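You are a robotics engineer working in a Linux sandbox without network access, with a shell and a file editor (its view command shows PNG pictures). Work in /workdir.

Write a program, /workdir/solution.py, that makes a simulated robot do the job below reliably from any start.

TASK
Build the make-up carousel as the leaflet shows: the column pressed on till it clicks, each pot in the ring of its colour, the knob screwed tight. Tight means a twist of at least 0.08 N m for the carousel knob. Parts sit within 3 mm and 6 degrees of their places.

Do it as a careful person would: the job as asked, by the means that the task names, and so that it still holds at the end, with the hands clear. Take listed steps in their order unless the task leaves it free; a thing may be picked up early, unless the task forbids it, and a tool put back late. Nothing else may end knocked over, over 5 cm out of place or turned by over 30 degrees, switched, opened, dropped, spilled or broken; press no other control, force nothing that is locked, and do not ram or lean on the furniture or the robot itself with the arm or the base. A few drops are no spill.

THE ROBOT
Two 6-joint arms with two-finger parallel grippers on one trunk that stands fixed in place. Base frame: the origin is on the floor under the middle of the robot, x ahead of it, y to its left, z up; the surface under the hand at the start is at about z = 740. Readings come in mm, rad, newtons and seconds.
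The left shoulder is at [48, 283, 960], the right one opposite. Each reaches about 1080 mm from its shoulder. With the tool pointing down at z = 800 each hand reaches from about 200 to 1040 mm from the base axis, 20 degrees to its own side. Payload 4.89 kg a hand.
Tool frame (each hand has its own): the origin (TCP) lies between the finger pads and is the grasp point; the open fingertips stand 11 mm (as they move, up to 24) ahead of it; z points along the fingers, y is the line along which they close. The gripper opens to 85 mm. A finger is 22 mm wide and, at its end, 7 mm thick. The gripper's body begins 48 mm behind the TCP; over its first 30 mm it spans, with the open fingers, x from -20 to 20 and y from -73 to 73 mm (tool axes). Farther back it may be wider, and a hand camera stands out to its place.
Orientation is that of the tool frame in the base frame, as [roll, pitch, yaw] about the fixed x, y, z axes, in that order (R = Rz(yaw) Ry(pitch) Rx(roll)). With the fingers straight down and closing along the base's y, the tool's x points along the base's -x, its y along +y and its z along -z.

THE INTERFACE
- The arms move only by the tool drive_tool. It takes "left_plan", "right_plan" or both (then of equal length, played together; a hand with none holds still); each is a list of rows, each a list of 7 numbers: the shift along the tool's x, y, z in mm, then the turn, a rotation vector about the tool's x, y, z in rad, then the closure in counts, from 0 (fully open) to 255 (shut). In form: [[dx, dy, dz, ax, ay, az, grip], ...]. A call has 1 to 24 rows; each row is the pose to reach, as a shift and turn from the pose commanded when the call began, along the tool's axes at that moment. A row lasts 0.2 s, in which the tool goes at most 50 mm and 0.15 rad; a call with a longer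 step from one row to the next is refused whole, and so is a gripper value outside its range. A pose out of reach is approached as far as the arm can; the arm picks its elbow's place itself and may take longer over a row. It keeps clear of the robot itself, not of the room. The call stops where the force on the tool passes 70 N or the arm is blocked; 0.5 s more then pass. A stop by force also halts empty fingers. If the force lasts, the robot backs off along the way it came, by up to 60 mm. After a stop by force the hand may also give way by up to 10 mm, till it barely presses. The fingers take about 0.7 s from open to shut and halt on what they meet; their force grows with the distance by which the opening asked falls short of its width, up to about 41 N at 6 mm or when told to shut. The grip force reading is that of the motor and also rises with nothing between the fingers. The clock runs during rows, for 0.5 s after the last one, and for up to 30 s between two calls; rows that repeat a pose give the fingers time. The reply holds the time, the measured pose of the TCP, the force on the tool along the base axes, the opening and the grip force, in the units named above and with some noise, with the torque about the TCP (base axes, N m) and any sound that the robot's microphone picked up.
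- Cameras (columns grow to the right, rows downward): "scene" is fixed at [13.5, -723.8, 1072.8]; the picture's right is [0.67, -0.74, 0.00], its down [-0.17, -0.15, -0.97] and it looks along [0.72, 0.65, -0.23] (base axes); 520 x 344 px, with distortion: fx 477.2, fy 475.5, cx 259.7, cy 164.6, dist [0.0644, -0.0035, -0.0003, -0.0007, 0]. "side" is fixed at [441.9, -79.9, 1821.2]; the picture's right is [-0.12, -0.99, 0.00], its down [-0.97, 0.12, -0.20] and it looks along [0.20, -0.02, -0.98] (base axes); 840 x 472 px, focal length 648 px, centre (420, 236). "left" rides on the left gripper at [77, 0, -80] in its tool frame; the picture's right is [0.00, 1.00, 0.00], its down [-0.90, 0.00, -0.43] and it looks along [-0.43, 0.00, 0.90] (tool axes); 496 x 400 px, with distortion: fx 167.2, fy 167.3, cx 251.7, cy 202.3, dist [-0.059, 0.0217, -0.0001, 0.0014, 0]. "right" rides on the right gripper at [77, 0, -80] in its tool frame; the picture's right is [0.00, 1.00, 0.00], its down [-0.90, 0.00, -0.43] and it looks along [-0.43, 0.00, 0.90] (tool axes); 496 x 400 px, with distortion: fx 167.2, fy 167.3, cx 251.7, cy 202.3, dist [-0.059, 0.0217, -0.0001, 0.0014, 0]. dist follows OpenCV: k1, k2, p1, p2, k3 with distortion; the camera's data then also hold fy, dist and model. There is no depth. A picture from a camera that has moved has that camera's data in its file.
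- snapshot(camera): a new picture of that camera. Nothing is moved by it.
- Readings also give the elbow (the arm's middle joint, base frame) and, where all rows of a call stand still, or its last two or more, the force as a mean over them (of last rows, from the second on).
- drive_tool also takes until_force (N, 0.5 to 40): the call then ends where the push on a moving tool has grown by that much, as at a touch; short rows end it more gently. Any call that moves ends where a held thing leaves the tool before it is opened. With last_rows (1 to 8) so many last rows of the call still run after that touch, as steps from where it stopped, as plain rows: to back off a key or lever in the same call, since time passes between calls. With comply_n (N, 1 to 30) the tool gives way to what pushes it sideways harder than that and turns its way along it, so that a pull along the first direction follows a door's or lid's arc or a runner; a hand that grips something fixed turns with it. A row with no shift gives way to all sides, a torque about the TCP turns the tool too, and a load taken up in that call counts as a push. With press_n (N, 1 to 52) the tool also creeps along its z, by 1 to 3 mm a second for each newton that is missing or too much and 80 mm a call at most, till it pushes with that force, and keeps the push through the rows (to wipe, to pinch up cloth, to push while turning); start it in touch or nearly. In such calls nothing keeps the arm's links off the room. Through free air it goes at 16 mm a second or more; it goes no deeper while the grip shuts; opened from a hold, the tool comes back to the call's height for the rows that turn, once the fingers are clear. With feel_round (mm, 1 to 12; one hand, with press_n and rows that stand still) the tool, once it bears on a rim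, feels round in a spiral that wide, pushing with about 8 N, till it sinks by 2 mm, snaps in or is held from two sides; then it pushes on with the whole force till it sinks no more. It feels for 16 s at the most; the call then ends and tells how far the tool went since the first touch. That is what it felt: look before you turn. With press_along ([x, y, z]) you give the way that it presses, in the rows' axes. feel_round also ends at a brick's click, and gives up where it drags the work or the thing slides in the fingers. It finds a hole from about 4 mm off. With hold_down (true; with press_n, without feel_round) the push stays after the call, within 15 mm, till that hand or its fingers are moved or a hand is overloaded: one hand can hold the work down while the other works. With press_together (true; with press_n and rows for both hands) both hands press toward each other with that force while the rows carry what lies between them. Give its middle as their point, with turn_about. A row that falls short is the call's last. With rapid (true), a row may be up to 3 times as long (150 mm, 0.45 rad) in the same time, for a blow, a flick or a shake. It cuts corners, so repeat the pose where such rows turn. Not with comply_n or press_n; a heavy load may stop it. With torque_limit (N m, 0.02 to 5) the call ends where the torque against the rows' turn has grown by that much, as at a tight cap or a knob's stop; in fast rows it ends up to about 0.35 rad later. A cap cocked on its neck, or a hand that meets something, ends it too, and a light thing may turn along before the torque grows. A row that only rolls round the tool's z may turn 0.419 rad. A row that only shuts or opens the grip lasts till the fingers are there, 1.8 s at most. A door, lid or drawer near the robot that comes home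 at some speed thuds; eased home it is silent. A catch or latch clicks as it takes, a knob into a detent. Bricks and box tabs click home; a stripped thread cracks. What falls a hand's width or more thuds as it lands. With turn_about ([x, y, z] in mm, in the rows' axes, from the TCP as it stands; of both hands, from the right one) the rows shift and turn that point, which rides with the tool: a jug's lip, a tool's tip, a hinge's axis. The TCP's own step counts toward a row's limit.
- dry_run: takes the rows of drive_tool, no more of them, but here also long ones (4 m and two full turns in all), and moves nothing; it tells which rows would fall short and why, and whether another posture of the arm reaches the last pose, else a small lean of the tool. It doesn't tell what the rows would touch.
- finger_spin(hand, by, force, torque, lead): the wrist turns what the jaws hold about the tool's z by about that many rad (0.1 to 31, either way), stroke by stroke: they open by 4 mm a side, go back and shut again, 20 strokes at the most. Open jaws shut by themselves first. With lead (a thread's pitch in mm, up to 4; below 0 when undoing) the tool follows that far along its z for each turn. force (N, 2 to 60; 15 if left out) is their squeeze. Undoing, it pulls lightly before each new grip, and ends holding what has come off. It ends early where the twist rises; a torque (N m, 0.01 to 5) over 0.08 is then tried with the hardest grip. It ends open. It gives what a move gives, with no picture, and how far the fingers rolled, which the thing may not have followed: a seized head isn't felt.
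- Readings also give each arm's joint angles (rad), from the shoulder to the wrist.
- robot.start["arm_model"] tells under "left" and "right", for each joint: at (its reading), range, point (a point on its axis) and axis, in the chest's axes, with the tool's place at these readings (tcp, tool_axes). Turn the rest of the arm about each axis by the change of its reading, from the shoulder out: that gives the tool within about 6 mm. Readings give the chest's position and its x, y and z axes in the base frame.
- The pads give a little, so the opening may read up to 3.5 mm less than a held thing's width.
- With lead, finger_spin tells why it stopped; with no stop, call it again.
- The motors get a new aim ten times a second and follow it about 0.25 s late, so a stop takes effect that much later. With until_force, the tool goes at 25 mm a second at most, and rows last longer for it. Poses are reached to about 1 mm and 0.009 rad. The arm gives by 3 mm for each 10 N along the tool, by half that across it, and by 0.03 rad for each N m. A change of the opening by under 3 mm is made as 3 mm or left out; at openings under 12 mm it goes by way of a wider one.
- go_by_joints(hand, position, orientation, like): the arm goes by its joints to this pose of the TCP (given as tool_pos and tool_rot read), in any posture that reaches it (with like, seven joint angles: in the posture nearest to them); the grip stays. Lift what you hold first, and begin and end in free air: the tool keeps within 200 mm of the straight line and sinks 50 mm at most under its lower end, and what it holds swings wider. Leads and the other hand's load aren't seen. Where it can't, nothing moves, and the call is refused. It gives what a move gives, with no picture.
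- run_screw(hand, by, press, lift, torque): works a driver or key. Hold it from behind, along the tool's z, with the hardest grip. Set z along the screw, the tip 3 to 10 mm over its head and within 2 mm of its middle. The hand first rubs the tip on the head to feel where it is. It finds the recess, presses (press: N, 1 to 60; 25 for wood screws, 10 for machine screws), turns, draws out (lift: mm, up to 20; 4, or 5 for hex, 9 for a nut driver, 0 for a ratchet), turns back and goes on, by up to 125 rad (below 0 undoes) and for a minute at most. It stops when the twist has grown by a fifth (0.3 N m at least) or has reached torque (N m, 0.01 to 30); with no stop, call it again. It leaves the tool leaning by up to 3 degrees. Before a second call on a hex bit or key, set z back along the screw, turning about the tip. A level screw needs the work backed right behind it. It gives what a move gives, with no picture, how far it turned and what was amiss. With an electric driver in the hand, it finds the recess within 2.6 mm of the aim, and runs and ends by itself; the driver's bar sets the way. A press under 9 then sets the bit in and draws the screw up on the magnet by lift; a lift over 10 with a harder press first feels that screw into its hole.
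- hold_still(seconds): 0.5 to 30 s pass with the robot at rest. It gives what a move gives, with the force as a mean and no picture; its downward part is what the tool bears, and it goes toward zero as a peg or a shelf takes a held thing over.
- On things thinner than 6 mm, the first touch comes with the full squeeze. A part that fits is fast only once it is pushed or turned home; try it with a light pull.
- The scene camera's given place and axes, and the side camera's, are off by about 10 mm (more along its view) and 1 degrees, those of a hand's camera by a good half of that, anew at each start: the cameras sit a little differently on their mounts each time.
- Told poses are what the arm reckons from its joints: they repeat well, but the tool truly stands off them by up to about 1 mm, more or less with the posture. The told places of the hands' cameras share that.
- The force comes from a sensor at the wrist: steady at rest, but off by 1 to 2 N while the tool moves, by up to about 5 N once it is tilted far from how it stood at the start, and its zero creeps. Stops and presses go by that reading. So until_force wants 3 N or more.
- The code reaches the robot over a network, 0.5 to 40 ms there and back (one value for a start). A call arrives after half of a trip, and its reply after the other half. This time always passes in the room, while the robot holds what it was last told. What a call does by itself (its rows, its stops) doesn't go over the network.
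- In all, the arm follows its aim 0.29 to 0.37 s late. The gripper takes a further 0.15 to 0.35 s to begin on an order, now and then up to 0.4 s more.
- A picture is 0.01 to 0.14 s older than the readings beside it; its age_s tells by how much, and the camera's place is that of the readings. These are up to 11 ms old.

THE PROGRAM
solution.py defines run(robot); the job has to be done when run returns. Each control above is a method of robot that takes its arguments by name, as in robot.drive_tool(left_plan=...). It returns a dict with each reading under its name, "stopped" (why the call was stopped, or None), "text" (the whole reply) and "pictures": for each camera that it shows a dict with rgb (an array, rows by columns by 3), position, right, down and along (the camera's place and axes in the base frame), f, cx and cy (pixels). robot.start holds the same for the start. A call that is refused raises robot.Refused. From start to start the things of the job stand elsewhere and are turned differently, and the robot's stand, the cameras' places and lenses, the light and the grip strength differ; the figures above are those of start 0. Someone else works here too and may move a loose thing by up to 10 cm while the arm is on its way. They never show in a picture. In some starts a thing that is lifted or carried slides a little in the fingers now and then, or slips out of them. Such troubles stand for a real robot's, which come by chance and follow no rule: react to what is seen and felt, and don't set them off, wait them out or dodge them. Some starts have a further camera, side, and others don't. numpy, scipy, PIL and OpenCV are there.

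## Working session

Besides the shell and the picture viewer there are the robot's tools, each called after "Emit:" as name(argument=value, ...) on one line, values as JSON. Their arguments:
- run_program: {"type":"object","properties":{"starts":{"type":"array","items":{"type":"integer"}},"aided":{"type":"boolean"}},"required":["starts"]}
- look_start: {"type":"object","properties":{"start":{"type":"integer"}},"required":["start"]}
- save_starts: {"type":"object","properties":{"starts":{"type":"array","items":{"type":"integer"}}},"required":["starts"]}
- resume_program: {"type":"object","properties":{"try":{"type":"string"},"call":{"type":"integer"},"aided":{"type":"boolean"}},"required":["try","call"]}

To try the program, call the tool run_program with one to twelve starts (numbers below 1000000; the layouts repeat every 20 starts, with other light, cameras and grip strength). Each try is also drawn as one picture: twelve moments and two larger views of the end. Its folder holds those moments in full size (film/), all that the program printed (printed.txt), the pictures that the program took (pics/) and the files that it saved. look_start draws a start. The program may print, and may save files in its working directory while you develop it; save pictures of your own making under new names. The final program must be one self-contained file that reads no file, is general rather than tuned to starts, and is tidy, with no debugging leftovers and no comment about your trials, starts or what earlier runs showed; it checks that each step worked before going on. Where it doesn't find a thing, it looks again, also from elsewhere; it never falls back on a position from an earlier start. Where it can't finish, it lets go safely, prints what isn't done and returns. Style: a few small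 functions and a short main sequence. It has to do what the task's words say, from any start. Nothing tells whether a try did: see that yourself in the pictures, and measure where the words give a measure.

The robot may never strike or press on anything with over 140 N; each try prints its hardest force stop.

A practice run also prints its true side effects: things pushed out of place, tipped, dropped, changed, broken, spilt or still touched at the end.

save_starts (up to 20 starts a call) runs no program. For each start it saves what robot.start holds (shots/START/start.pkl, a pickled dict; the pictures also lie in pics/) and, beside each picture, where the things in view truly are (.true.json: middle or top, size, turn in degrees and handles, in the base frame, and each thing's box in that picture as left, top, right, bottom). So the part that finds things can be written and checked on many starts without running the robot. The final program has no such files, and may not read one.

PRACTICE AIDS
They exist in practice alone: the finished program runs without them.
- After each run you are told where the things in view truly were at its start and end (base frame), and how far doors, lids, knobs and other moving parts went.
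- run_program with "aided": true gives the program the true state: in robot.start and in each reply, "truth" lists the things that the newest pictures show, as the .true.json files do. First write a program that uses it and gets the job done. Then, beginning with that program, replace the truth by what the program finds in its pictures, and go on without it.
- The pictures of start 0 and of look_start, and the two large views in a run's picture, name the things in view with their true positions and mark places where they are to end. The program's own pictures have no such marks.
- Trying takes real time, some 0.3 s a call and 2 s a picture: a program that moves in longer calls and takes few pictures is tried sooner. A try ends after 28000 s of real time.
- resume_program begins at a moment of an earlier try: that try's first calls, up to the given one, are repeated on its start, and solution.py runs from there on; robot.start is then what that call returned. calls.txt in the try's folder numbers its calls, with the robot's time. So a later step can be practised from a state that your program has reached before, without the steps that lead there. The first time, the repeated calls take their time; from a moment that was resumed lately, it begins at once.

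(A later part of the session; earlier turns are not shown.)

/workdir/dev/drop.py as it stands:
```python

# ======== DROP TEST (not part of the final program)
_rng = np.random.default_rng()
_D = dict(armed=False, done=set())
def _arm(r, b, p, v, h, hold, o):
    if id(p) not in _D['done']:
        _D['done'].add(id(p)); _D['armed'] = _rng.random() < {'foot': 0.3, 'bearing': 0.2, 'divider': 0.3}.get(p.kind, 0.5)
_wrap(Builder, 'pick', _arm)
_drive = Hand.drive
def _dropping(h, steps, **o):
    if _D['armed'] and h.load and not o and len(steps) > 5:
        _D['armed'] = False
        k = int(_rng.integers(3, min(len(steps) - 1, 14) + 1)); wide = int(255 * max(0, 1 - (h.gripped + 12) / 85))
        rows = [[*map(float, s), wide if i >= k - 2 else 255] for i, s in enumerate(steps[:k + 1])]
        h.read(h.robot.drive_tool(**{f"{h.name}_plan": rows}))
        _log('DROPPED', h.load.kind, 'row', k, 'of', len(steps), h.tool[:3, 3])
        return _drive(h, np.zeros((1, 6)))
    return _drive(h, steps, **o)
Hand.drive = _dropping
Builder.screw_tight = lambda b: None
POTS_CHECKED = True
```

Emit:
run_program(starts=[300,301,302,303,304,305,306,307,308,309], aided=false)

```text
start 300: the program ran to its end; ended at 1120 s after 518 calls; force stops 0; side effects: none; picture: runs/031_start300/film.png
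truly, at the start (base frame, mm): carousel foot middle [645.0, -39.0, 774.0], turned 16.0 degrees; bearing ring middle [517.0, -46.0, 755.0], turned -87.0 degrees; large carousel tray middle [756.0, 238.0, 771.0], turned -94.0 degrees; tray divider middle [790.0, 12.0, 771.0], turned 0.0 degrees; tray divider middle [790.0, -36.0, 771.0], turned 0.0 degrees; tray divider middle [790.0, -84.0, 771.0], turned 0.0 degrees; tray divider middle [790.0, -132.0, 771.0], turned 0.0 degrees; small carousel tray middle [736.0, -364.0, 773.0], turned -156.0 degrees; teal brush pot middle [503.0, -254.0, 762.0], turned 121.0 degrees; purple brush pot middle [630.0, -174.0, 772.0], turned -93.0 degrees; yellow brush pot middle [538.0, -440.0, 764.0], turned 99.0 degrees; carousel column middle [560.0, 165.0, 817.0], turned -90.0 degrees; carousel knob middle [448.0, 212.0, 755.0], turned 122.0 degrees; carousel parts board middle [675.0, -60.0, 750.0], turned -90.0 degrees
truly, at the end (base frame, mm): carousel foot middle [645.0, -39.0, 774.0], turned 17.0 degrees; bearing ring middle [646.0, -39.0, 771.0], turned -91.0 degrees; large carousel tray middle [645.0, -39.0, 801.0], turned -101.0 degrees; tray divider middle [594.0, -29.0, 805.0], turned -11.0 degrees; tray divider middle [635.0, -91.0, 805.0], turned 79.0 degrees; tray divider middle [655.0, 13.0, 805.0], turned 79.0 degrees; tray divider middle [697.0, -48.0, 805.0], turned -11.0 degrees; small carousel tray middle [645.0, -39.0, 912.0], turned -166.0 degrees; teal brush pot middle [634.0, 5.0, 908.0], turned 48.0 degrees; purple brush pot middle [613.0, -69.0, 915.0], turned -161.0 degrees; yellow brush pot middle [686.0, -51.0, 911.0], turned 81.0 degrees; carousel column middle [645.0, -39.0, 881.0], turned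 -101.0 degrees; carousel knob middle [645.0, -39.0, 954.0], turned 121.0 degrees
[166] Trouble: the divider doesn't sit right.
[179] Trouble: the divider doesn't sit right.
[208] Trouble: the divider doesn't sit right.
[221] Trouble: the divider doesn't sit right.
[348] Trouble: the yellow is no longer where it was.
[518] The carousel is built.

start 301: the program ran to its end; ended at 1251 s after 583 calls; force stops 0; side effects: none; picture: runs/031_start301/film.png
truly, at the start (base frame, mm): carousel foot middle [606.0, -62.0, 774.0], turned 81.0 degrees; bearing ring middle [560.0, 90.0, 755.0], turned -90.0 degrees; large carousel tray middle [726.0, 218.0, 771.0], turned 60.0 degrees; tray divider middle [790.0, 12.0, 771.0], turned 0.0 degrees; tray divider middle [790.0, -36.0, 771.0], turned 0.0 degrees; tray divider middle [790.0, -84.0, 771.0], turned 0.0 degrees; tray divider middle [790.0, -132.0, 771.0], turned 0.0 degrees; small carousel tray middle [670.0, -301.0, 773.0], turned -7.0 degrees; teal brush pot middle [537.0, -245.0, 765.0], turned -70.0 degrees; purple brush pot middle [661.0, -462.0, 757.0], turned 7.0 degrees; yellow brush pot middle [475.0, -434.0, 760.0], turned 86.0 degrees; carousel column middle [560.0, 165.0, 817.0], turned -90.0 degrees; carousel knob middle [389.0, 224.0, 755.0], turned -31.0 degrees; carousel parts board middle [675.0, -60.0, 750.0], turned -90.0 degrees
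truly, at the end (base frame, mm): carousel foot middle [606.0, -60.0, 774.0], turned 81.0 degrees; bearing ring middle [606.0, -60.0, 771.0], turned 178.0 degrees; large carousel tray middle [605.0, -59.0, 801.0], turned 51.0 degrees; tray divider middle [564.0, -25.0, 805.0], turned -39.0 degrees; tray divider middle [639.0, -18.0, 805.0], turned 51.0 degrees; tray divider middle [572.0, -99.0, 805.0], turned 51.0 degrees; tray divider middle [646.0, -92.0, 805.0], turned -39.0 degrees; small carousel tray middle [605.0, -59.0, 912.0], turned -19.0 degrees; teal brush pot middle [591.0, -101.0, 908.0], turned -12.0 degrees; purple brush pot middle [648.0, -50.0, 915.0], turned 9.0 degrees; yellow brush pot middle [577.0, -26.0, 911.0], turned 40.0 degrees; carousel column middle [605.0, -59.0, 881.0], turned -100.0 degrees; carousel knob middle [605.0, -59.0, 954.0], turned -37.0 degrees
[77] Trouble: the bearing slipped out of the fingers.
[96] Trouble: the bearing slipped out of the fingers.
[115] Trouble: the bearing slipped out of the fingers.
[158] Trouble: the large tray slipped out of the fingers.
[228] Trouble: the divider slipped out of the fingers.
[439] Trouble: the purple doesn't sit right.
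[583] The carousel is built.

start 302: the program ran to its end; ended at 984 s after 462 calls; force stops 0; side effects: none; picture: runs/031_start302/film.png
truly, at the start (base frame, mm): carousel foot middle [630.0, -194.0, 774.0], turned -93.0 degrees; bearing ring middle [747.0, -171.0, 755.0], turned -80.0 degrees; large carousel tray middle [811.0, 170.0, 771.0], turned -167.0 degrees; tray divider middle [890.0, -88.0, 771.0], turned 0.0 degrees; tray divider middle [890.0, -136.0, 771.0], turned 0.0 degrees; tray divider middle [890.0, -184.0, 771.0], turned 0.0 degrees; tray divider middle [890.0, -232.0, 771.0], turned 0.0 degrees; small carousel tray middle [831.0, -443.0, 773.0], turned -127.0 degrees; teal brush pot middle [670.0, -310.0, 765.0], turned -90.0 degrees; purple brush pot middle [629.0, -376.0, 772.0], turned 10.0 degrees; yellow brush pot middle [673.0, -535.0, 765.0], turned 105.0 degrees; carousel column middle [660.0, 65.0, 817.0], turned -90.0 degrees; carousel knob middle [538.0, 170.0, 755.0], turned -138.0 degrees; carousel parts board middle [775.0, -160.0, 750.0], turned -90.0 degrees
truly, at the end (base frame, mm): carousel foot middle [679.0, -71.0, 774.0], turned -93.0 degrees; bearing ring middle [679.0, -71.0, 771.0], turned -38.0 degrees; large carousel tray middle [679.0, -71.0, 801.0], turned -177.0 degrees; tray divider middle [681.0, -124.0, 805.0], turned -87.0 degrees; tray divider middle [675.0, -19.0, 805.0], turned -87.0 degrees; tray divider middle [731.0, -69.0, 805.0], turned 3.0 degrees; tray divider middle [626.0, -74.0, 805.0], turned 3.0 degrees; small carousel tray middle [679.0, -72.0, 912.0], turned 146.0 degrees; teal brush pot middle [703.0, -35.0, 908.0], turned -48.0 degrees; purple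 brush pot middle [635.0, -69.0, 915.0], turned -42.0 degrees; yellow brush pot middle [699.0, -111.0, 911.0], turned 35.0 degrees; carousel column middle [679.0, -71.0, 881.0], turned -85.0 degrees; carousel knob middle [679.0, -71.0, 954.0], turned -142.0 degrees
[462] The carousel is built.

start 303: the program ran to its end; ended at 1005 s after 488 calls; force stops 0; side effects: none; picture: runs/031_start303/film.png
truly, at the start (base frame, mm): carousel foot middle [592.0, -174.0, 774.0], turned 25.0 degrees; bearing ring middle [546.0, 6.0, 755.0], turned 10.0 degrees; large carousel tray middle [730.0, 120.0, 771.0], turned -177.0 degrees; tray divider middle [790.0, -88.0, 771.0], turned 0.0 degrees; tray divider middle [790.0, -136.0, 771.0], turned 0.0 degrees; tray divider middle [790.0, -184.0, 771.0], turned 0.0 degrees; tray divider middle [790.0, -232.0, 771.0], turned 0.0 degrees; small carousel tray middle [735.0, -385.0, 773.0], turned -90.0 degrees; teal brush pot middle [687.0, -531.0, 763.0], turned -54.0 degrees; purple brush pot middle [567.0, -301.0, 772.0], turned -105.0 degrees; yellow brush pot middle [499.0, -475.0, 764.0], turned -143.0 degrees; carousel column middle [560.0, 65.0, 817.0], turned -90.0 degrees; carousel knob middle [532.0, 180.0, 763.0], turned 37.0 degrees; carousel parts board middle [675.0, -160.0, 750.0], turned -90.0 degrees
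truly, at the end (base frame, mm): carousel foot middle [609.0, -144.0, 774.0], turned 26.0 degrees; bearing ring middle [609.0, -144.0, 771.0], turned -49.0 degrees; large carousel tray middle [609.0, -144.0, 801.0], turned -177.0 degrees; tray divider middle [611.0, -196.0, 805.0], turned -88.0 degrees; tray divider middle [606.0, -90.0, 805.0], turned -87.0 degrees; tray divider middle [556.0, -146.0, 805.0], turned 2.0 degrees; tray divider middle [662.0, -141.0, 805.0], turned 3.0 degrees; small carousel tray middle [609.0, -143.0, 912.0], turned -92.0 degrees; teal brush pot middle [565.0, -142.0, 908.0], turned -61.0 degrees; purple brush pot middle [630.0, -182.0, 915.0], turned 161.0 degrees; yellow brush pot middle [632.0, -106.0, 911.0], turned -80.0 degrees; carousel column middle [609.0, -144.0, 881.0], turned -87.0 degrees; carousel knob middle [609.0, -144.0, 954.0], turned 36.0 degrees
[147] Trouble: the divider slipped out of the fingers.
[232] Trouble: the divider slipped out of the fingers.
[488] The carousel is built.

start 304: the program ran to its end; ended at 957 s after 447 calls; force stops 0; side effects: none; picture: runs/031_start304/film.png
truly, at the start (base frame, mm): carousel foot middle [603.0, -85.0, 774.0], turned 177.0 degrees; bearing ring middle [585.0, 84.0, 755.0], turned -133.0 degrees; large carousel tray middle [791.0, 185.0, 771.0], turned -92.0 degrees; tray divider middle [841.0, 1.0, 771.0], turned -1.0 degrees; tray divider middle [840.0, -47.0, 771.0], turned -1.0 degrees; tray divider middle [839.0, -95.0, 771.0], turned -1.0 degrees; tray divider middle [838.0, -143.0, 771.0], turned -1.0 degrees; small carousel tray middle [779.0, -294.0, 773.0], turned -91.0 degrees; teal brush pot middle [662.0, -238.0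, 765.0], turned 79.0 degrees; purple brush pot middle [571.0, -260.0, 772.0], turned 111.0 degrees; yellow brush pot middle [638.0, -417.0, 768.0], turned -55.0 degrees; carousel column middle [615.0, 160.0, 817.0], turned -91.0 degrees; carousel knob middle [556.0, 281.0, 755.0], turned -59.0 degrees; carousel parts board middle [725.0, -68.0, 750.0], turned -91.0 degrees
truly, at the end (base frame, mm): carousel foot middle [620.0, -85.0, 774.0], turned 177.0 degrees; bearing ring middle [621.0, -85.0, 771.0], turned 179.0 degrees; large carousel tray middle [620.0, -86.0, 801.0], turned -101.0 degrees; tray divider middle [672.0, -96.0, 805.0], turned -11.0 degrees; tray divider middle [610.0, -138.0, 805.0], turned 79.0 degrees; tray divider middle [568.0, -75.0, 805.0], turned -11.0 degrees; tray divider middle [631.0, -34.0, 805.0], turned 79.0 degrees; small carousel tray middle [621.0, -86.0, 912.0], turned -107.0 degrees; teal brush pot middle [579.0, -73.0, 908.0], turned -14.0 degrees; purple brush pot middle [630.0, -129.0, 915.0], turned 3.0 degrees; yellow brush pot middle [652.0, -56.0, 911.0], turned -11.0 degrees; carousel column middle [620.0, -86.0, 881.0], turned -103.0 degrees; carousel knob middle [620.0, -86.0, 954.0], turned -57.0 degrees
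[447] The carousel is built.

start 305: the program ran to its end; ended at 972 s after 478 calls; force stops 0; side effects: none; picture: runs/031_start305/film.png
truly, at the start (base frame, mm): carousel foot middle [541.0, -79.0, 774.0], turned -22.0 degrees; bearing ring middle [552.0, 89.0, 755.0], turned -89.0 degrees; large carousel tray middle [705.0, 177.0, 771.0], turned -89.0 degrees; tray divider middle [783.0, 15.0, 771.0], turned 1.0 degrees; tray divider middle [784.0, -33.0, 771.0], turned 1.0 degrees; tray divider middle [785.0, -81.0, 771.0], turned 1.0 degrees; tray divider middle [786.0, -129.0, 771.0], turned 1.0 degrees; small carousel tray middle [691.0, -405.0, 773.0], turned -122.0 degrees; teal brush pot middle [523.0, -223.0, 765.0], turned 29.0 degrees; purple brush pot middle [615.0, -252.0, 772.0], turned 38.0 degrees; yellow brush pot middle [504.0, -417.0, 765.0], turned 29.0 degrees; carousel column middle [550.0, 164.0, 817.0], turned -89.0 degrees; carousel knob middle [448.0, 254.0, 755.0], turned 52.0 degrees; carousel parts board middle [670.0, -59.0, 750.0], turned -89.0 degrees
truly, at the end (base frame, mm): carousel foot middle [574.0, -81.0, 774.0], turned -22.0 degrees; bearing ring middle [574.0, -81.0, 771.0], turned -166.0 degrees; large carousel tray middle [574.0, -82.0, 801.0], turned -96.0 degrees; tray divider middle [626.0, -87.0, 805.0], turned -6.0 degrees; tray divider middle [580.0, -30.0, 805.0], turned 84.0 degrees; tray divider middle [522.0, -76.0, 805.0], turned -6.0 degrees; tray divider middle [569.0, -134.0, 805.0], turned 84.0 degrees; small carousel tray middle [574.0, -81.0, 912.0], turned -129.0 degrees; teal brush pot middle [541.0, -54.0, 908.0], turned -55.0 degrees; purple brush pot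 middle [568.0, -125.0, 915.0], turned 73.0 degrees; yellow brush pot middle [615.0, -65.0, 911.0], turned 52.0 degrees; carousel column middle [574.0, -82.0, 881.0], turned -95.0 degrees; carousel knob middle [574.0, -82.0, 954.0], turned -146.0 degrees
[295] Trouble: the yellow is no longer where it was.
[478] The carousel is built.

start 306: the program ran to its end; ended at 1016 s after 462 calls; force stops 0; side effects: none; picture: runs/031_start306/film.png
truly, at the start (base frame, mm): carousel foot middle [593.0, -89.0, 774.0], turned 180.0 degrees; bearing ring middle [501.0, 140.0, 755.0], turned -87.0 degrees; large carousel tray middle [652.0, 232.0, 771.0], turned -87.0 degrees; tray divider middle [735.0, 73.0, 771.0], turned 3.0 degrees; tray divider middle [737.0, 25.0, 771.0], turned 3.0 degrees; tray divider middle [739.0, -23.0, 771.0], turned 3.0 degrees; tray divider middle [742.0, -71.0, 771.0], turned 3.0 degrees; small carousel tray middle [660.0, -307.0, 773.0], turned -165.0 degrees; teal brush pot middle [461.0, -225.0, 762.0], turned -158.0 degrees; purple brush pot middle [428.0, -146.0, 757.0], turned -89.0 degrees; yellow brush pot middle [481.0, -332.0, 768.0], turned -76.0 degrees; carousel column middle [497.0, 215.0, 817.0], turned -87.0 degrees; carousel knob middle [519.0, 349.0, 763.0], turned -137.0 degrees; carousel parts board middle [623.0, -4.0, 750.0], turned -87.0 degrees; carousel leaflet middle [920.0, -10.0, 873.0], turned -90.0 degrees
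truly, at the end (base frame, mm): carousel foot middle [591.0, -89.0, 774.0], turned 180.0 degrees; bearing ring middle [592.0, -89.0, 771.0], turned -164.0 degrees; large carousel tray middle [591.0, -90.0, 801.0], turned -88.0 degrees; tray divider middle [643.0, -88.0, 805.0], turned 2.0 degrees; tray divider middle [593.0, -143.0, 805.0], turned -88.0 degrees; tray divider middle [589.0, -37.0, 805.0], turned -88.0 degrees; tray divider middle [539.0, -92.0, 805.0], turned 2.0 degrees; small carousel tray middle [591.0, -90.0, 912.0], turned -177.0 degrees; teal brush pot middle [588.0, -46.0, 908.0], turned 120.0 degrees; purple brush pot middle [554.0, -113.0, 915.0], turned -138.0 degrees; yellow brush pot middle [629.0, -110.0, 911.0], turned -90.0 degrees; carousel column middle [591.0, -90.0, 881.0], turned -99.0 degrees; carousel knob middle [591.0, -90.0, 954.0], turned 36.0 degrees
[101] Trouble: the large tray slipped out of the fingers.
[462] The carousel is built.

start 307: the program ran to its end; ended at 1013 s after 484 calls; force stops 0; side effects: none; picture: runs/031_start307/film.png
truly, at the start (base frame, mm): carousel foot middle [472.0, -108.0, 774.0], turned -11.0 degrees; bearing ring middle [513.0, 16.0, 755.0], turned -89.0 degrees; large carousel tray middle [684.0, 114.0, 771.0], turned 158.0 degrees; tray divider middle [744.0, -58.0, 771.0], turned 1.0 degrees; tray divider middle [745.0, -106.0, 771.0], turned 1.0 degrees; tray divider middle [746.0, -154.0, 771.0], turned 1.0 degrees; tray divider middle [746.0, -202.0, 771.0], turned 1.0 degrees; small carousel tray middle [699.0, -376.0, 773.0], turned 82.0 degrees; teal brush pot middle [485.0, -280.0, 765.0], turned 28.0 degrees; purple brush pot middle [591.0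, -194.0, 772.0], turned 104.0 degrees; yellow brush pot middle [534.0, -476.0, 768.0], turned -140.0 degrees; carousel column middle [512.0, 91.0, 817.0], turned -89.0 degrees; carousel knob middle [381.0, 156.0, 755.0], turned 51.0 degrees; carousel parts board middle [630.0, -132.0, 750.0], turned -89.0 degrees; carousel leaflet middle [920.0, -110.0, 873.0], turned -90.0 degrees
truly, at the end (base frame, mm): carousel foot middle [591.0, -63.0, 774.0], turned -10.0 degrees; bearing ring middle [591.0, -64.0, 771.0], turned -47.0 degrees; large carousel tray middle [590.0, -64.0, 801.0], turned 144.0 degrees; tray divider middle [620.0, -22.0, 805.0], turned 54.0 degrees; tray divider middle [559.0, -107.0, 805.0], turned 54.0 degrees; tray divider middle [547.0, -33.0, 805.0], turned -36.0 degrees; tray divider middle [633.0, -95.0, 805.0], turned -36.0 degrees; small carousel tray middle [590.0, -64.0, 912.0], turned 62.0 degrees; teal brush pot middle [629.0, -85.0, 908.0], turned 14.0 degrees; purple brush pot middle [589.0, -20.0, 915.0], turned -73.0 degrees; yellow brush pot middle [553.0, -87.0, 911.0], turned -111.0 degrees; carousel column middle [590.0, -64.0, 881.0], turned -109.0 degrees; carousel knob middle [590.0, -64.0, 954.0], turned 36.0 degrees
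[214] Trouble: the divider doesn't go into its place.
[484] The carousel is built.

start 308: the program ran to its end; ended at 1037 s after 490 calls; force stops 0; side effects: none; picture: runs/031_start308/film.png
truly, at the start (base frame, mm): carousel foot middle [573.0, 58.0, 774.0], turned 87.0 degrees; bearing ring middle [515.0, 173.0, 755.0], turned 8.0 degrees; large carousel tray middle [643.0, 385.0, 771.0], turned -83.0 degrees; tray divider middle [740.0, 112.0, 771.0], turned 0.0 degrees; tray divider middle [740.0, 64.0, 771.0], turned 0.0 degrees; tray divider middle [740.0, 16.0, 771.0], turned 0.0 degrees; tray divider middle [740.0, -32.0, 771.0], turned 0.0 degrees; small carousel tray middle [671.0, -197.0, 773.0], turned -166.0 degrees; teal brush pot middle [508.0, -75.0, 765.0], turned 168.0 degrees; purple brush pot middle [485.0, -189.0, 772.0], turned -161.0 degrees; yellow brush pot middle [405.0, -228.0, 760.0], turned 141.0 degrees; carousel column middle [510.0, 265.0, 817.0], turned -90.0 degrees; carousel knob middle [485.0, 453.0, 755.0], turned -38.0 degrees; carousel parts board middle [625.0, 40.0, 750.0], turned -90.0 degrees
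truly, at the end (base frame, mm): carousel foot middle [573.0, 58.0, 774.0], turned 87.0 degrees; bearing ring middle [572.0, 58.0, 771.0], turned -81.0 degrees; large carousel tray middle [572.0, 58.0, 801.0], turned -82.0 degrees; tray divider middle [520.0, 51.0, 805.0], turned 8.0 degrees; tray divider middle [579.0, 6.0, 805.0], turned -82.0 degrees; tray divider middle [565.0, 110.0, 805.0], turned -82.0 degrees; tray divider middle [624.0, 65.0, 805.0], turned 8.0 degrees; small carousel tray middle [573.0, 58.0, 912.0], turned -174.0 degrees; teal brush pot middle [567.0, 102.0, 908.0], turned 55.0 degrees; purple brush pot middle [538.0, 33.0, 915.0], turned -141.0 degrees; yellow brush pot middle [613.0, 41.0, 911.0], turned 133.0 degrees; carousel column middle [572.0, 58.0, 881.0], turned -92.0 degrees; carousel knob middle [572.0, 58.0, 954.0], turned 65.0 degrees
[204] Trouble: the divider doesn't go into its place.
[490] The carousel is built.

start 309: the program ran to its end; ended at 1011 s after 477 calls; force stops 0; side effects: none; picture: runs/031_start309/film.png
truly, at the start (base frame, mm): carousel foot middle [635.0, -60.0, 774.0], turned -90.0 degrees; bearing ring middle [517.0, -94.0, 755.0], turned -72.0 degrees; large carousel tray middle [727.0, 264.0, 771.0], turned -96.0 degrees; tray divider middle [790.0, 12.0, 771.0], turned 0.0 degrees; tray divider middle [790.0, -36.0, 771.0], turned 0.0 degrees; tray divider middle [790.0, -84.0, 771.0], turned 0.0 degrees; tray divider middle [790.0, -132.0, 771.0], turned 0.0 degrees; small carousel tray middle [704.0, -360.0, 773.0], turned 108.0 degrees; teal brush pot middle [504.0, -223.0, 763.0], turned 42.0 degrees; purple brush pot middle [631.0, -166.0, 772.0], turned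 55.0 degrees; yellow brush pot middle [471.0, -348.0, 760.0], turned 73.0 degrees; carousel column middle [560.0, 165.0, 817.0], turned -90.0 degrees; carousel knob middle [522.0, 265.0, 763.0], turned -18.0 degrees; carousel parts board middle [675.0, -60.0, 750.0], turned -90.0 degrees
truly, at the end (base frame, mm): carousel foot middle [636.0, -25.0, 774.0], turned -90.0 degrees; bearing ring middle [636.0, -25.0, 771.0], turned -74.0 degrees; large carousel tray middle [635.0, -25.0, 801.0], turned -113.0 degrees; tray divider middle [586.0, -5.0, 805.0], turned -23.0 degrees; tray divider middle [615.0, -74.0, 805.0], turned 67.0 degrees; tray divider middle [656.0, 23.0, 805.0], turned 67.0 degrees; tray divider middle [685.0, -46.0, 805.0], turned -23.0 degrees; small carousel tray middle [635.0, -25.0, 912.0], turned 100.0 degrees; teal brush pot middle [679.0, -17.0, 908.0], turned 51.0 degrees; purple brush pot middle [607.0, 8.0, 915.0], turned -56.0 degrees; yellow brush pot middle [620.0, -67.0, 911.0], turned 125.0 degrees; carousel column middle [635.0, -25.0, 881.0], turned -110.0 degrees; carousel knob middle [635.0, -25.0, 954.0], turned -22.0 degrees
[245] Trouble: the column slipped out of the fingers.
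[477] The carousel is built.
```

```bash
cd /workdir; ls; ls runs | tail -15; grep -a tightened runs/031*/log.txt | cut -c1-250; cat dev/build.sh dev/lg.sh; wc -l src/*
```

```text
dev
pics
runs
shots
show_truth.py
show_truth2.py
solution.py
src
start0
v.png
va.png
vb.png
vc.png
026_start203
027_start203
028_start209
029_start206
030_start206
031_start300
031_start301
031_start302
031_start303
031_start304
031_start305
031_start306
031_start307
031_start308
031_start309
runs/031_start300/log.txt:[ 487 1070.1] tightened True 0.35 yaw -0.01 helper 27.2 [-0.8 -0.7 -2.8]
runs/031_start301/log.txt:[ 552 1199.6] tightened True 0.32 yaw -0.08 helper 27.5 [ 3.5 -6.7 -6.1]
runs/031_start302/log.txt:[ 431  932.6] tightened True 0.22 yaw -0.08 helper 27.8 [-2.   0.7  4.3]
runs/031_start303/log.txt:[ 457  955.2] tightened True 0.31 yaw -0.01 helper 27.7 [ 2.  -2.8  3.3]
runs/031_start304/log.txt:[ 416  904.9] tightened True 0.39 yaw -0.01 helper 27.2 [-9.7 -4.9 -1.4]
runs/031_start305/log.txt:[ 447  922.7] tightened True 0.23 yaw -0.09 helper 27.7 [2.  2.4 0.4]
runs/031_start306/log.txt:[ 431  966.0] tightened True 0.32 yaw -0.01 helper 27.5 [ 0.2  2.8 -1.6]
runs/031_start307/log.txt:[ 453  962.4] tightened True 0.23 yaw -0.13 helper 27.5 [-1.1  4.   1.4]
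runs/031_start308/log.txt:[ 459  988.6] tightened True 0.24 yaw -0.03 helper 27.2 [ 5.7 -5.   3. ]
runs/031_start309/log.txt:[ 446  961.4] tightened True 0.22 yaw -0.08 helper 27.5 [-0.8  0.1 -0.7]
#!/bin/bash
cd /workdir; cat src/[a-z]_*.py > solution.py
if [ "$1" != final ]; then cat dev/dbg.py >> solution.py; fi
if [ "$1" = drop ]; then cat dev/drop.py >> solution.py; fi
python3 -c "import ast;ast.parse(open('solution.py').read())" && python3 -m pyflakes solution.py 2>/dev/null | head; wc -l solution.py
#!/bin/bash
grep -a -v -E "sighted|hold kept|calibrated|stock|checked True|turned by -?0\.|lowered gap -?[01]\.|found .* ERR \[ ?-?[01]\.[0-9 ] +-?[01]\.[0-9 ] +-?[01]\.|picked .* ERR \[ ?-?[01]\.[0-9 ] +-?[01]\.[0-9 ] +-?[01]\.|fingers rolled: 10|spun False" runs/$1/log.txt | cut -c1-${2:-190}
   89 src/a_head.py
  145 src/b_shapes.py
  174 src/c_view.py
  183 src/d_find.py
  174 src/e_hand.py
  254 src/f_table.py
  449 src/g_job.py
 1468 total
```

```bash
cd /workdir; cat src/a_head.py src/b_*.py
```

```text
"""Build the make-up carousel with two arms, guided by the hand cameras and by touch.

Lengths are in mm, angles in rad, forces in N. A pose is a 4 x 4 matrix in the base frame.
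A part's own frame has its origin in the middle of its underside and z along its axis.
"""
import functools
import itertools

import cv2
import numpy as np
from scipy.optimize import least_squares
from scipy.spatial.transform import Rotation

TABLE = 740.0
FELT = TABLE + 8
UP = np.array([0.0, 0.0, 1.0])


class Trouble(Exception):
    """A step that cannot be finished."""


# ---------------------------------------------------------------- poses

def pose(position=(0, 0, 0), turn=(0, 0, 0)):
    matrix = np.eye(4)
    matrix[:3, :3] = cv2.Rodrigues(np.array(turn, float))[0]
    matrix[:3, 3] = position
    return matrix


def frame(position, axes):
    return pose(position, Rotation.from_matrix(np.transpose(axes)).as_rotvec())


def apply(matrix, points):
    return np.asarray(points, float) @ matrix[:3, :3].T + matrix[:3, 3]


def relative(frame, other):
    return np.linalg.solve(frame, other)


def turn_of(matrix):
    return Rotation.from_matrix(matrix[:3, :3]).as_rotvec()


def step_of(matrix):
    """A pose as six numbers: its shift and its rotation vector."""
    return np.r_[matrix[:3, 3], turn_of(matrix)]


def between(first, second, share):
    return first @ pose(*np.split(share * step_of(relative(first, second)), 2))


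def shifted(matrix, shift):
    return pose(shift) @ matrix


def turned(axis, angle):
    """The motion that turns things about a pose's z axis."""
    return axis @ pose(turn=angle * UP) @ np.linalg.inv(axis)


def downward(position, yaw=0.0, tilt=0.0):
    """Tool pose with the fingers down; a negative tilt brings the camera lower."""
    return pose(position, yaw * UP) @ pose(turn=(0, np.pi + tilt, 0))


def lean_of(matrix):
    return np.arccos(np.clip(matrix[2, 2], -1, 1))


def from_above(tool):
    return lean_of(tool) > np.pi - 1.15


def heading(angle):
    return np.stack([np.cos(angle), np.sin(angle), np.zeros_like(angle)], -1)


def unit(vectors):
    return vectors / (np.linalg.norm(vectors, axis=-1, keepdims=True) + 1e-9)


def apart(a, b):
    return np.linalg.norm((np.asarray(a)[..., :2] - np.asarray(b)[..., :2]), axis=-1)


# ---------------------------------------------------------------- shapes of the parts

class Turned:
    """A round body, given by closed (radius, height) profiles that run anticlockwise."""

    def __init__(self, *profiles):
        self.profiles = [np.array(profile, float) for profile in profiles]
        self.radius, self.height = np.vstack(self.profiles).max(0)
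        self.middle = self.height / 2 * UP
        self.spacing = max(2.0, self.radius / 16)
        self.section = np.zeros((700, 250), np.uint8)
        for profile in self.profiles:
            corners = np.round(2 * profile + [0, 10]).astype(np.int32)
            cv2.fillPoly(self.section, [corners], 1)
        self.section = cv2.erode(self.section, np.ones((3, 3), np.uint8))
        self.cloud = np.vstack([circle(radius, height) for profile in self.profiles
                                for corner, after in zip(profile, np.roll(profile, -1, 0))
                                for radius, height in np.linspace(corner, after, int(apart(corner, after) / 3) + 2)])

    def hides(self, points, eye):
        """Which of the points this body covers from the eye, all in its own frame."""
        steps = np.arange(1.5, 230, 1.5)[:, None]
        rays = points[:, None] + unit(eye - points)[:, None] * steps
        rows = np.clip(2 * rays[..., 2] + 10.5, 0, 699).astype(int)
        columns = np.clip(2 * np.hypot(rays[..., 0], rays[..., 1]) + 0.5, 0, 249).astype(int)
        return self.section[rows, columns].any(1)

    def outline(self, eye):
        """Points on the edges and silhouettes that the eye sees, and their tangents."""
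        points, tangents = [], []
        for profile in self.profiles:
            for before, corner, after in zip(np.roll(profile, 1, 0), profile, np.roll(profile, -1, 0)):
                for piece in (self.rim(before, corner, after, eye), self.flank(corner, after, eye)):
                    points.append(piece[0])
                    tangents.append(piece[1])
        points, tangents = np.vstack(points), np.vstack(tangents)
        seen = ~self.hides(points, eye)
        return points[seen], tangents[seen]

    def rim(self, before, corner, after, eye):
        count = int(2 * np.pi * corner[0] / self.spacing)
        out = heading(np.arange(count) * 2 * np.pi / max(count, 1))
        points = corner[0] * out + corner[1] * UP
        sides = unit(np.array([corner - before, after - corner]))
        faced = [((dz * out - dr * UP) * (eye - points)).sum(1) > 0 for dr, dz in sides]
        sharp = sides[0] @ sides[1] < 0.5
        keep = (faced[0] | faced[1] if sharp else faced[0] ^ faced[1]) & (np.linalg.det(sides) > 0)
        return points[keep], np.cross(UP, out[keep])

    def flank(self, corner, after, eye):
        dr, dz = after - corner
        cosine = (corner[0] + dr / dz * (eye[2] - corner[1])) / np.hypot(*eye[:2]) if dz > 0 else 1
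        if abs(cosine) >= 1:
            return np.zeros((2, 0, 3))
        out = heading(np.arctan2(eye[1], eye[0]) + np.arccos(cosine) * np.array([-1, 1]))
        along = dr * out + dz * UP
        seen = np.linalg.norm(np.cross(along[0], unit(eye)))
        count = int(seen / self.spacing + 0.5)
        shares = (np.arange(count)[:, None, None] + 0.5) / max(count, 1)
        points = corner[0] * out + corner[1] * UP + shares * along
        return points.reshape(-1, 3), np.tile(unit(along), (count, 1))


class Plate:
    """A flat part that stands on edge, with its length along x."""

    def __init__(self, length, thickness, height):
        self.half = np.array([length, thickness, height]) / 2
        self.radius, self.height, self.middle = length / 2, height, height / 2 * UP
        self.cloud = self.middle + list(itertools.product(*(np.linspace(-h, h, int(h) + 1) for h in self.half)))

    def hides(self, points, eye):
        rays = eye - points + 1e-9
        ends = (np.array([-1, 1])[:, None, None] * self.half + self.middle - points) / rays
        return ends.max(0).min(1) > np.maximum(ends.min(0).max(1), 0.01)

    def outline(self, eye):
        points, tangents = [], []
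        for axis, a, b in itertools.product(range(3), (-1, 1), (-1, 1)):
            normals, along = np.roll([0, a, b], axis), np.eye(3)[axis]
            centre = self.middle + normals * self.half
            if (normals * (eye - centre)).max() > 0:
                seen = np.linalg.norm(np.cross(along * self.half, unit(eye - centre)))
                shares = np.linspace(-0.9, 0.9, max(2, int(seen)))
                points += [centre + share * along * self.half for share in shares]
                tangents += [along] * len(shares)
        return np.array(points), np.array(tangents)


def circle(radius, height):
    return radius * heading(np.linspace(0, 2 * np.pi, int(2 * radius) + 2)) + height * UP


def cup(radius, height, wall=3):
    return [(0, 0), (radius - 2, 0), (radius, 2), (radius, height), (radius - wall, height),
            (radius - wall, wall), (0, wall)]


SHAPES = {
    "foot": Turned([(0, 0), (68, 0), (68, 10), (8, 16), (8, 49), (6, 52), (0, 52)]),
    "bearing": Turned([(8.5, 0), (12.5, 0), (12.5, 1), (21, 1), (21, 0), (25, 0),
                       (25, 14), (21, 14), (21, 13), (12.5, 13), (12.5, 14), (8.5, 14)]),
    "large tray": Turned([(8.5, 0), (90, 0), (90, 24), (87, 24), (87, 4), (16, 4), (16, 34), (7, 34),
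                          (7, 46), (0, 46), (0, 23), (8.5, 23)]),
    "divider": Plate(62, 4, 46),
    "column": Turned([(7, 0), (14, 0), (14, 74), (7, 74), (7, 124), (4, 124), (4, 138), (0, 138), (0, 13), (7, 13)]),
    "small tray": Turned([(7.5, 0), (78, 0), (78, 14), (75, 14), (75, 4), (13, 4), (13, 50), (7.5, 50)]),
    "yellow": Turned(cup(21, 40)),
    "purple": Turned(cup(17, 48)),
    "teal": Turned(cup(25, 34)),
    "knob": Turned([(4.5, 0), (12, 0), (12, 14), (16, 17), (16, 25), (15, 28.5), (12, 30.3), (0, 31), (0, 14), (4.5, 14)]),
}
POTS = ("yellow", "purple", "teal")
RINGS = {pot: Turned(np.add([(0.5, 0), (4, 0), (4, 7), (0.5, 7)], (SHAPES[pot].radius, 0))) for pot in POTS}
COLOURS = {"divider": "pink", "column": "copper", "knob": "copper", **{pot: pot for pot in POTS}}
TINTS = {  # log ratios: red over green, and (as the imaginary part) yellow over blue
    "white": [0], "felt": [-0.06 - 0.11j], "wood": [0.07 + 0.2j, 0.1 + 0.32j, 0.11 + 0.45j],
    "copper": [0.2 + 0.42j, 0.29 + 0.65j], "pink": [0.22 + 0.15j, 0.32 + 0.2j],
    "yellow": [0.15 + 0.65j, 0.2 + 1j], "purple": [0.12 - 0.22j, 0.25 - 0.4j], "teal": [-0.3 - 0.12j, -0.6 - 0.3j],
}


def fingertip(opening):
    """How far the fingertips stand ahead of the TCP at this opening."""
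    return np.sqrt(57.15 ** 2 - (opening / 2 - 5.5) ** 2) - 32.6


def gripper_blocks(opening):
    """The corners of convex blocks that enclose the fingers, their links and the palm."""
    gap, tip = opening / 2, fingertip(opening)
    finger = [(11, gap, tip), (11, gap + 8, tip), (12, gap, tip - 38), (13, gap + 16, tip - 38)]
    links = finger[2:] + [(20, gap + 22, tip - 42), (20, gap, tip - 44), (20, 8, -70), (20, gap + 30, -55), (20, 73, -78)]
    palm = [(18, 0, -50), (18, 45, -50), (34, 0, -78), (34, 45, -78)]
    return [np.vstack([np.multiply(block, (face, side, 1)) for face in (-1, 1)])
            for block in (finger, links, palm) for side in (-1, 1)]


@functools.lru_cache
def hand_cloud(opening):
    """Points all over the gripper, its camera and the wrist, in the tool frame."""
    camera = np.array(list(itertools.product((45, 102), (-25, 25), (-68, -125))))
    chords = [np.linspace(a, b, 5) for block in gripper_blocks(opening) + [camera]
              for a, b in itertools.combinations(block, 2)]
    return np.vstack(chords + [circle(42, -85)[::4], circle(50, -130)[::4], circle(62, -180)[::4]])
```

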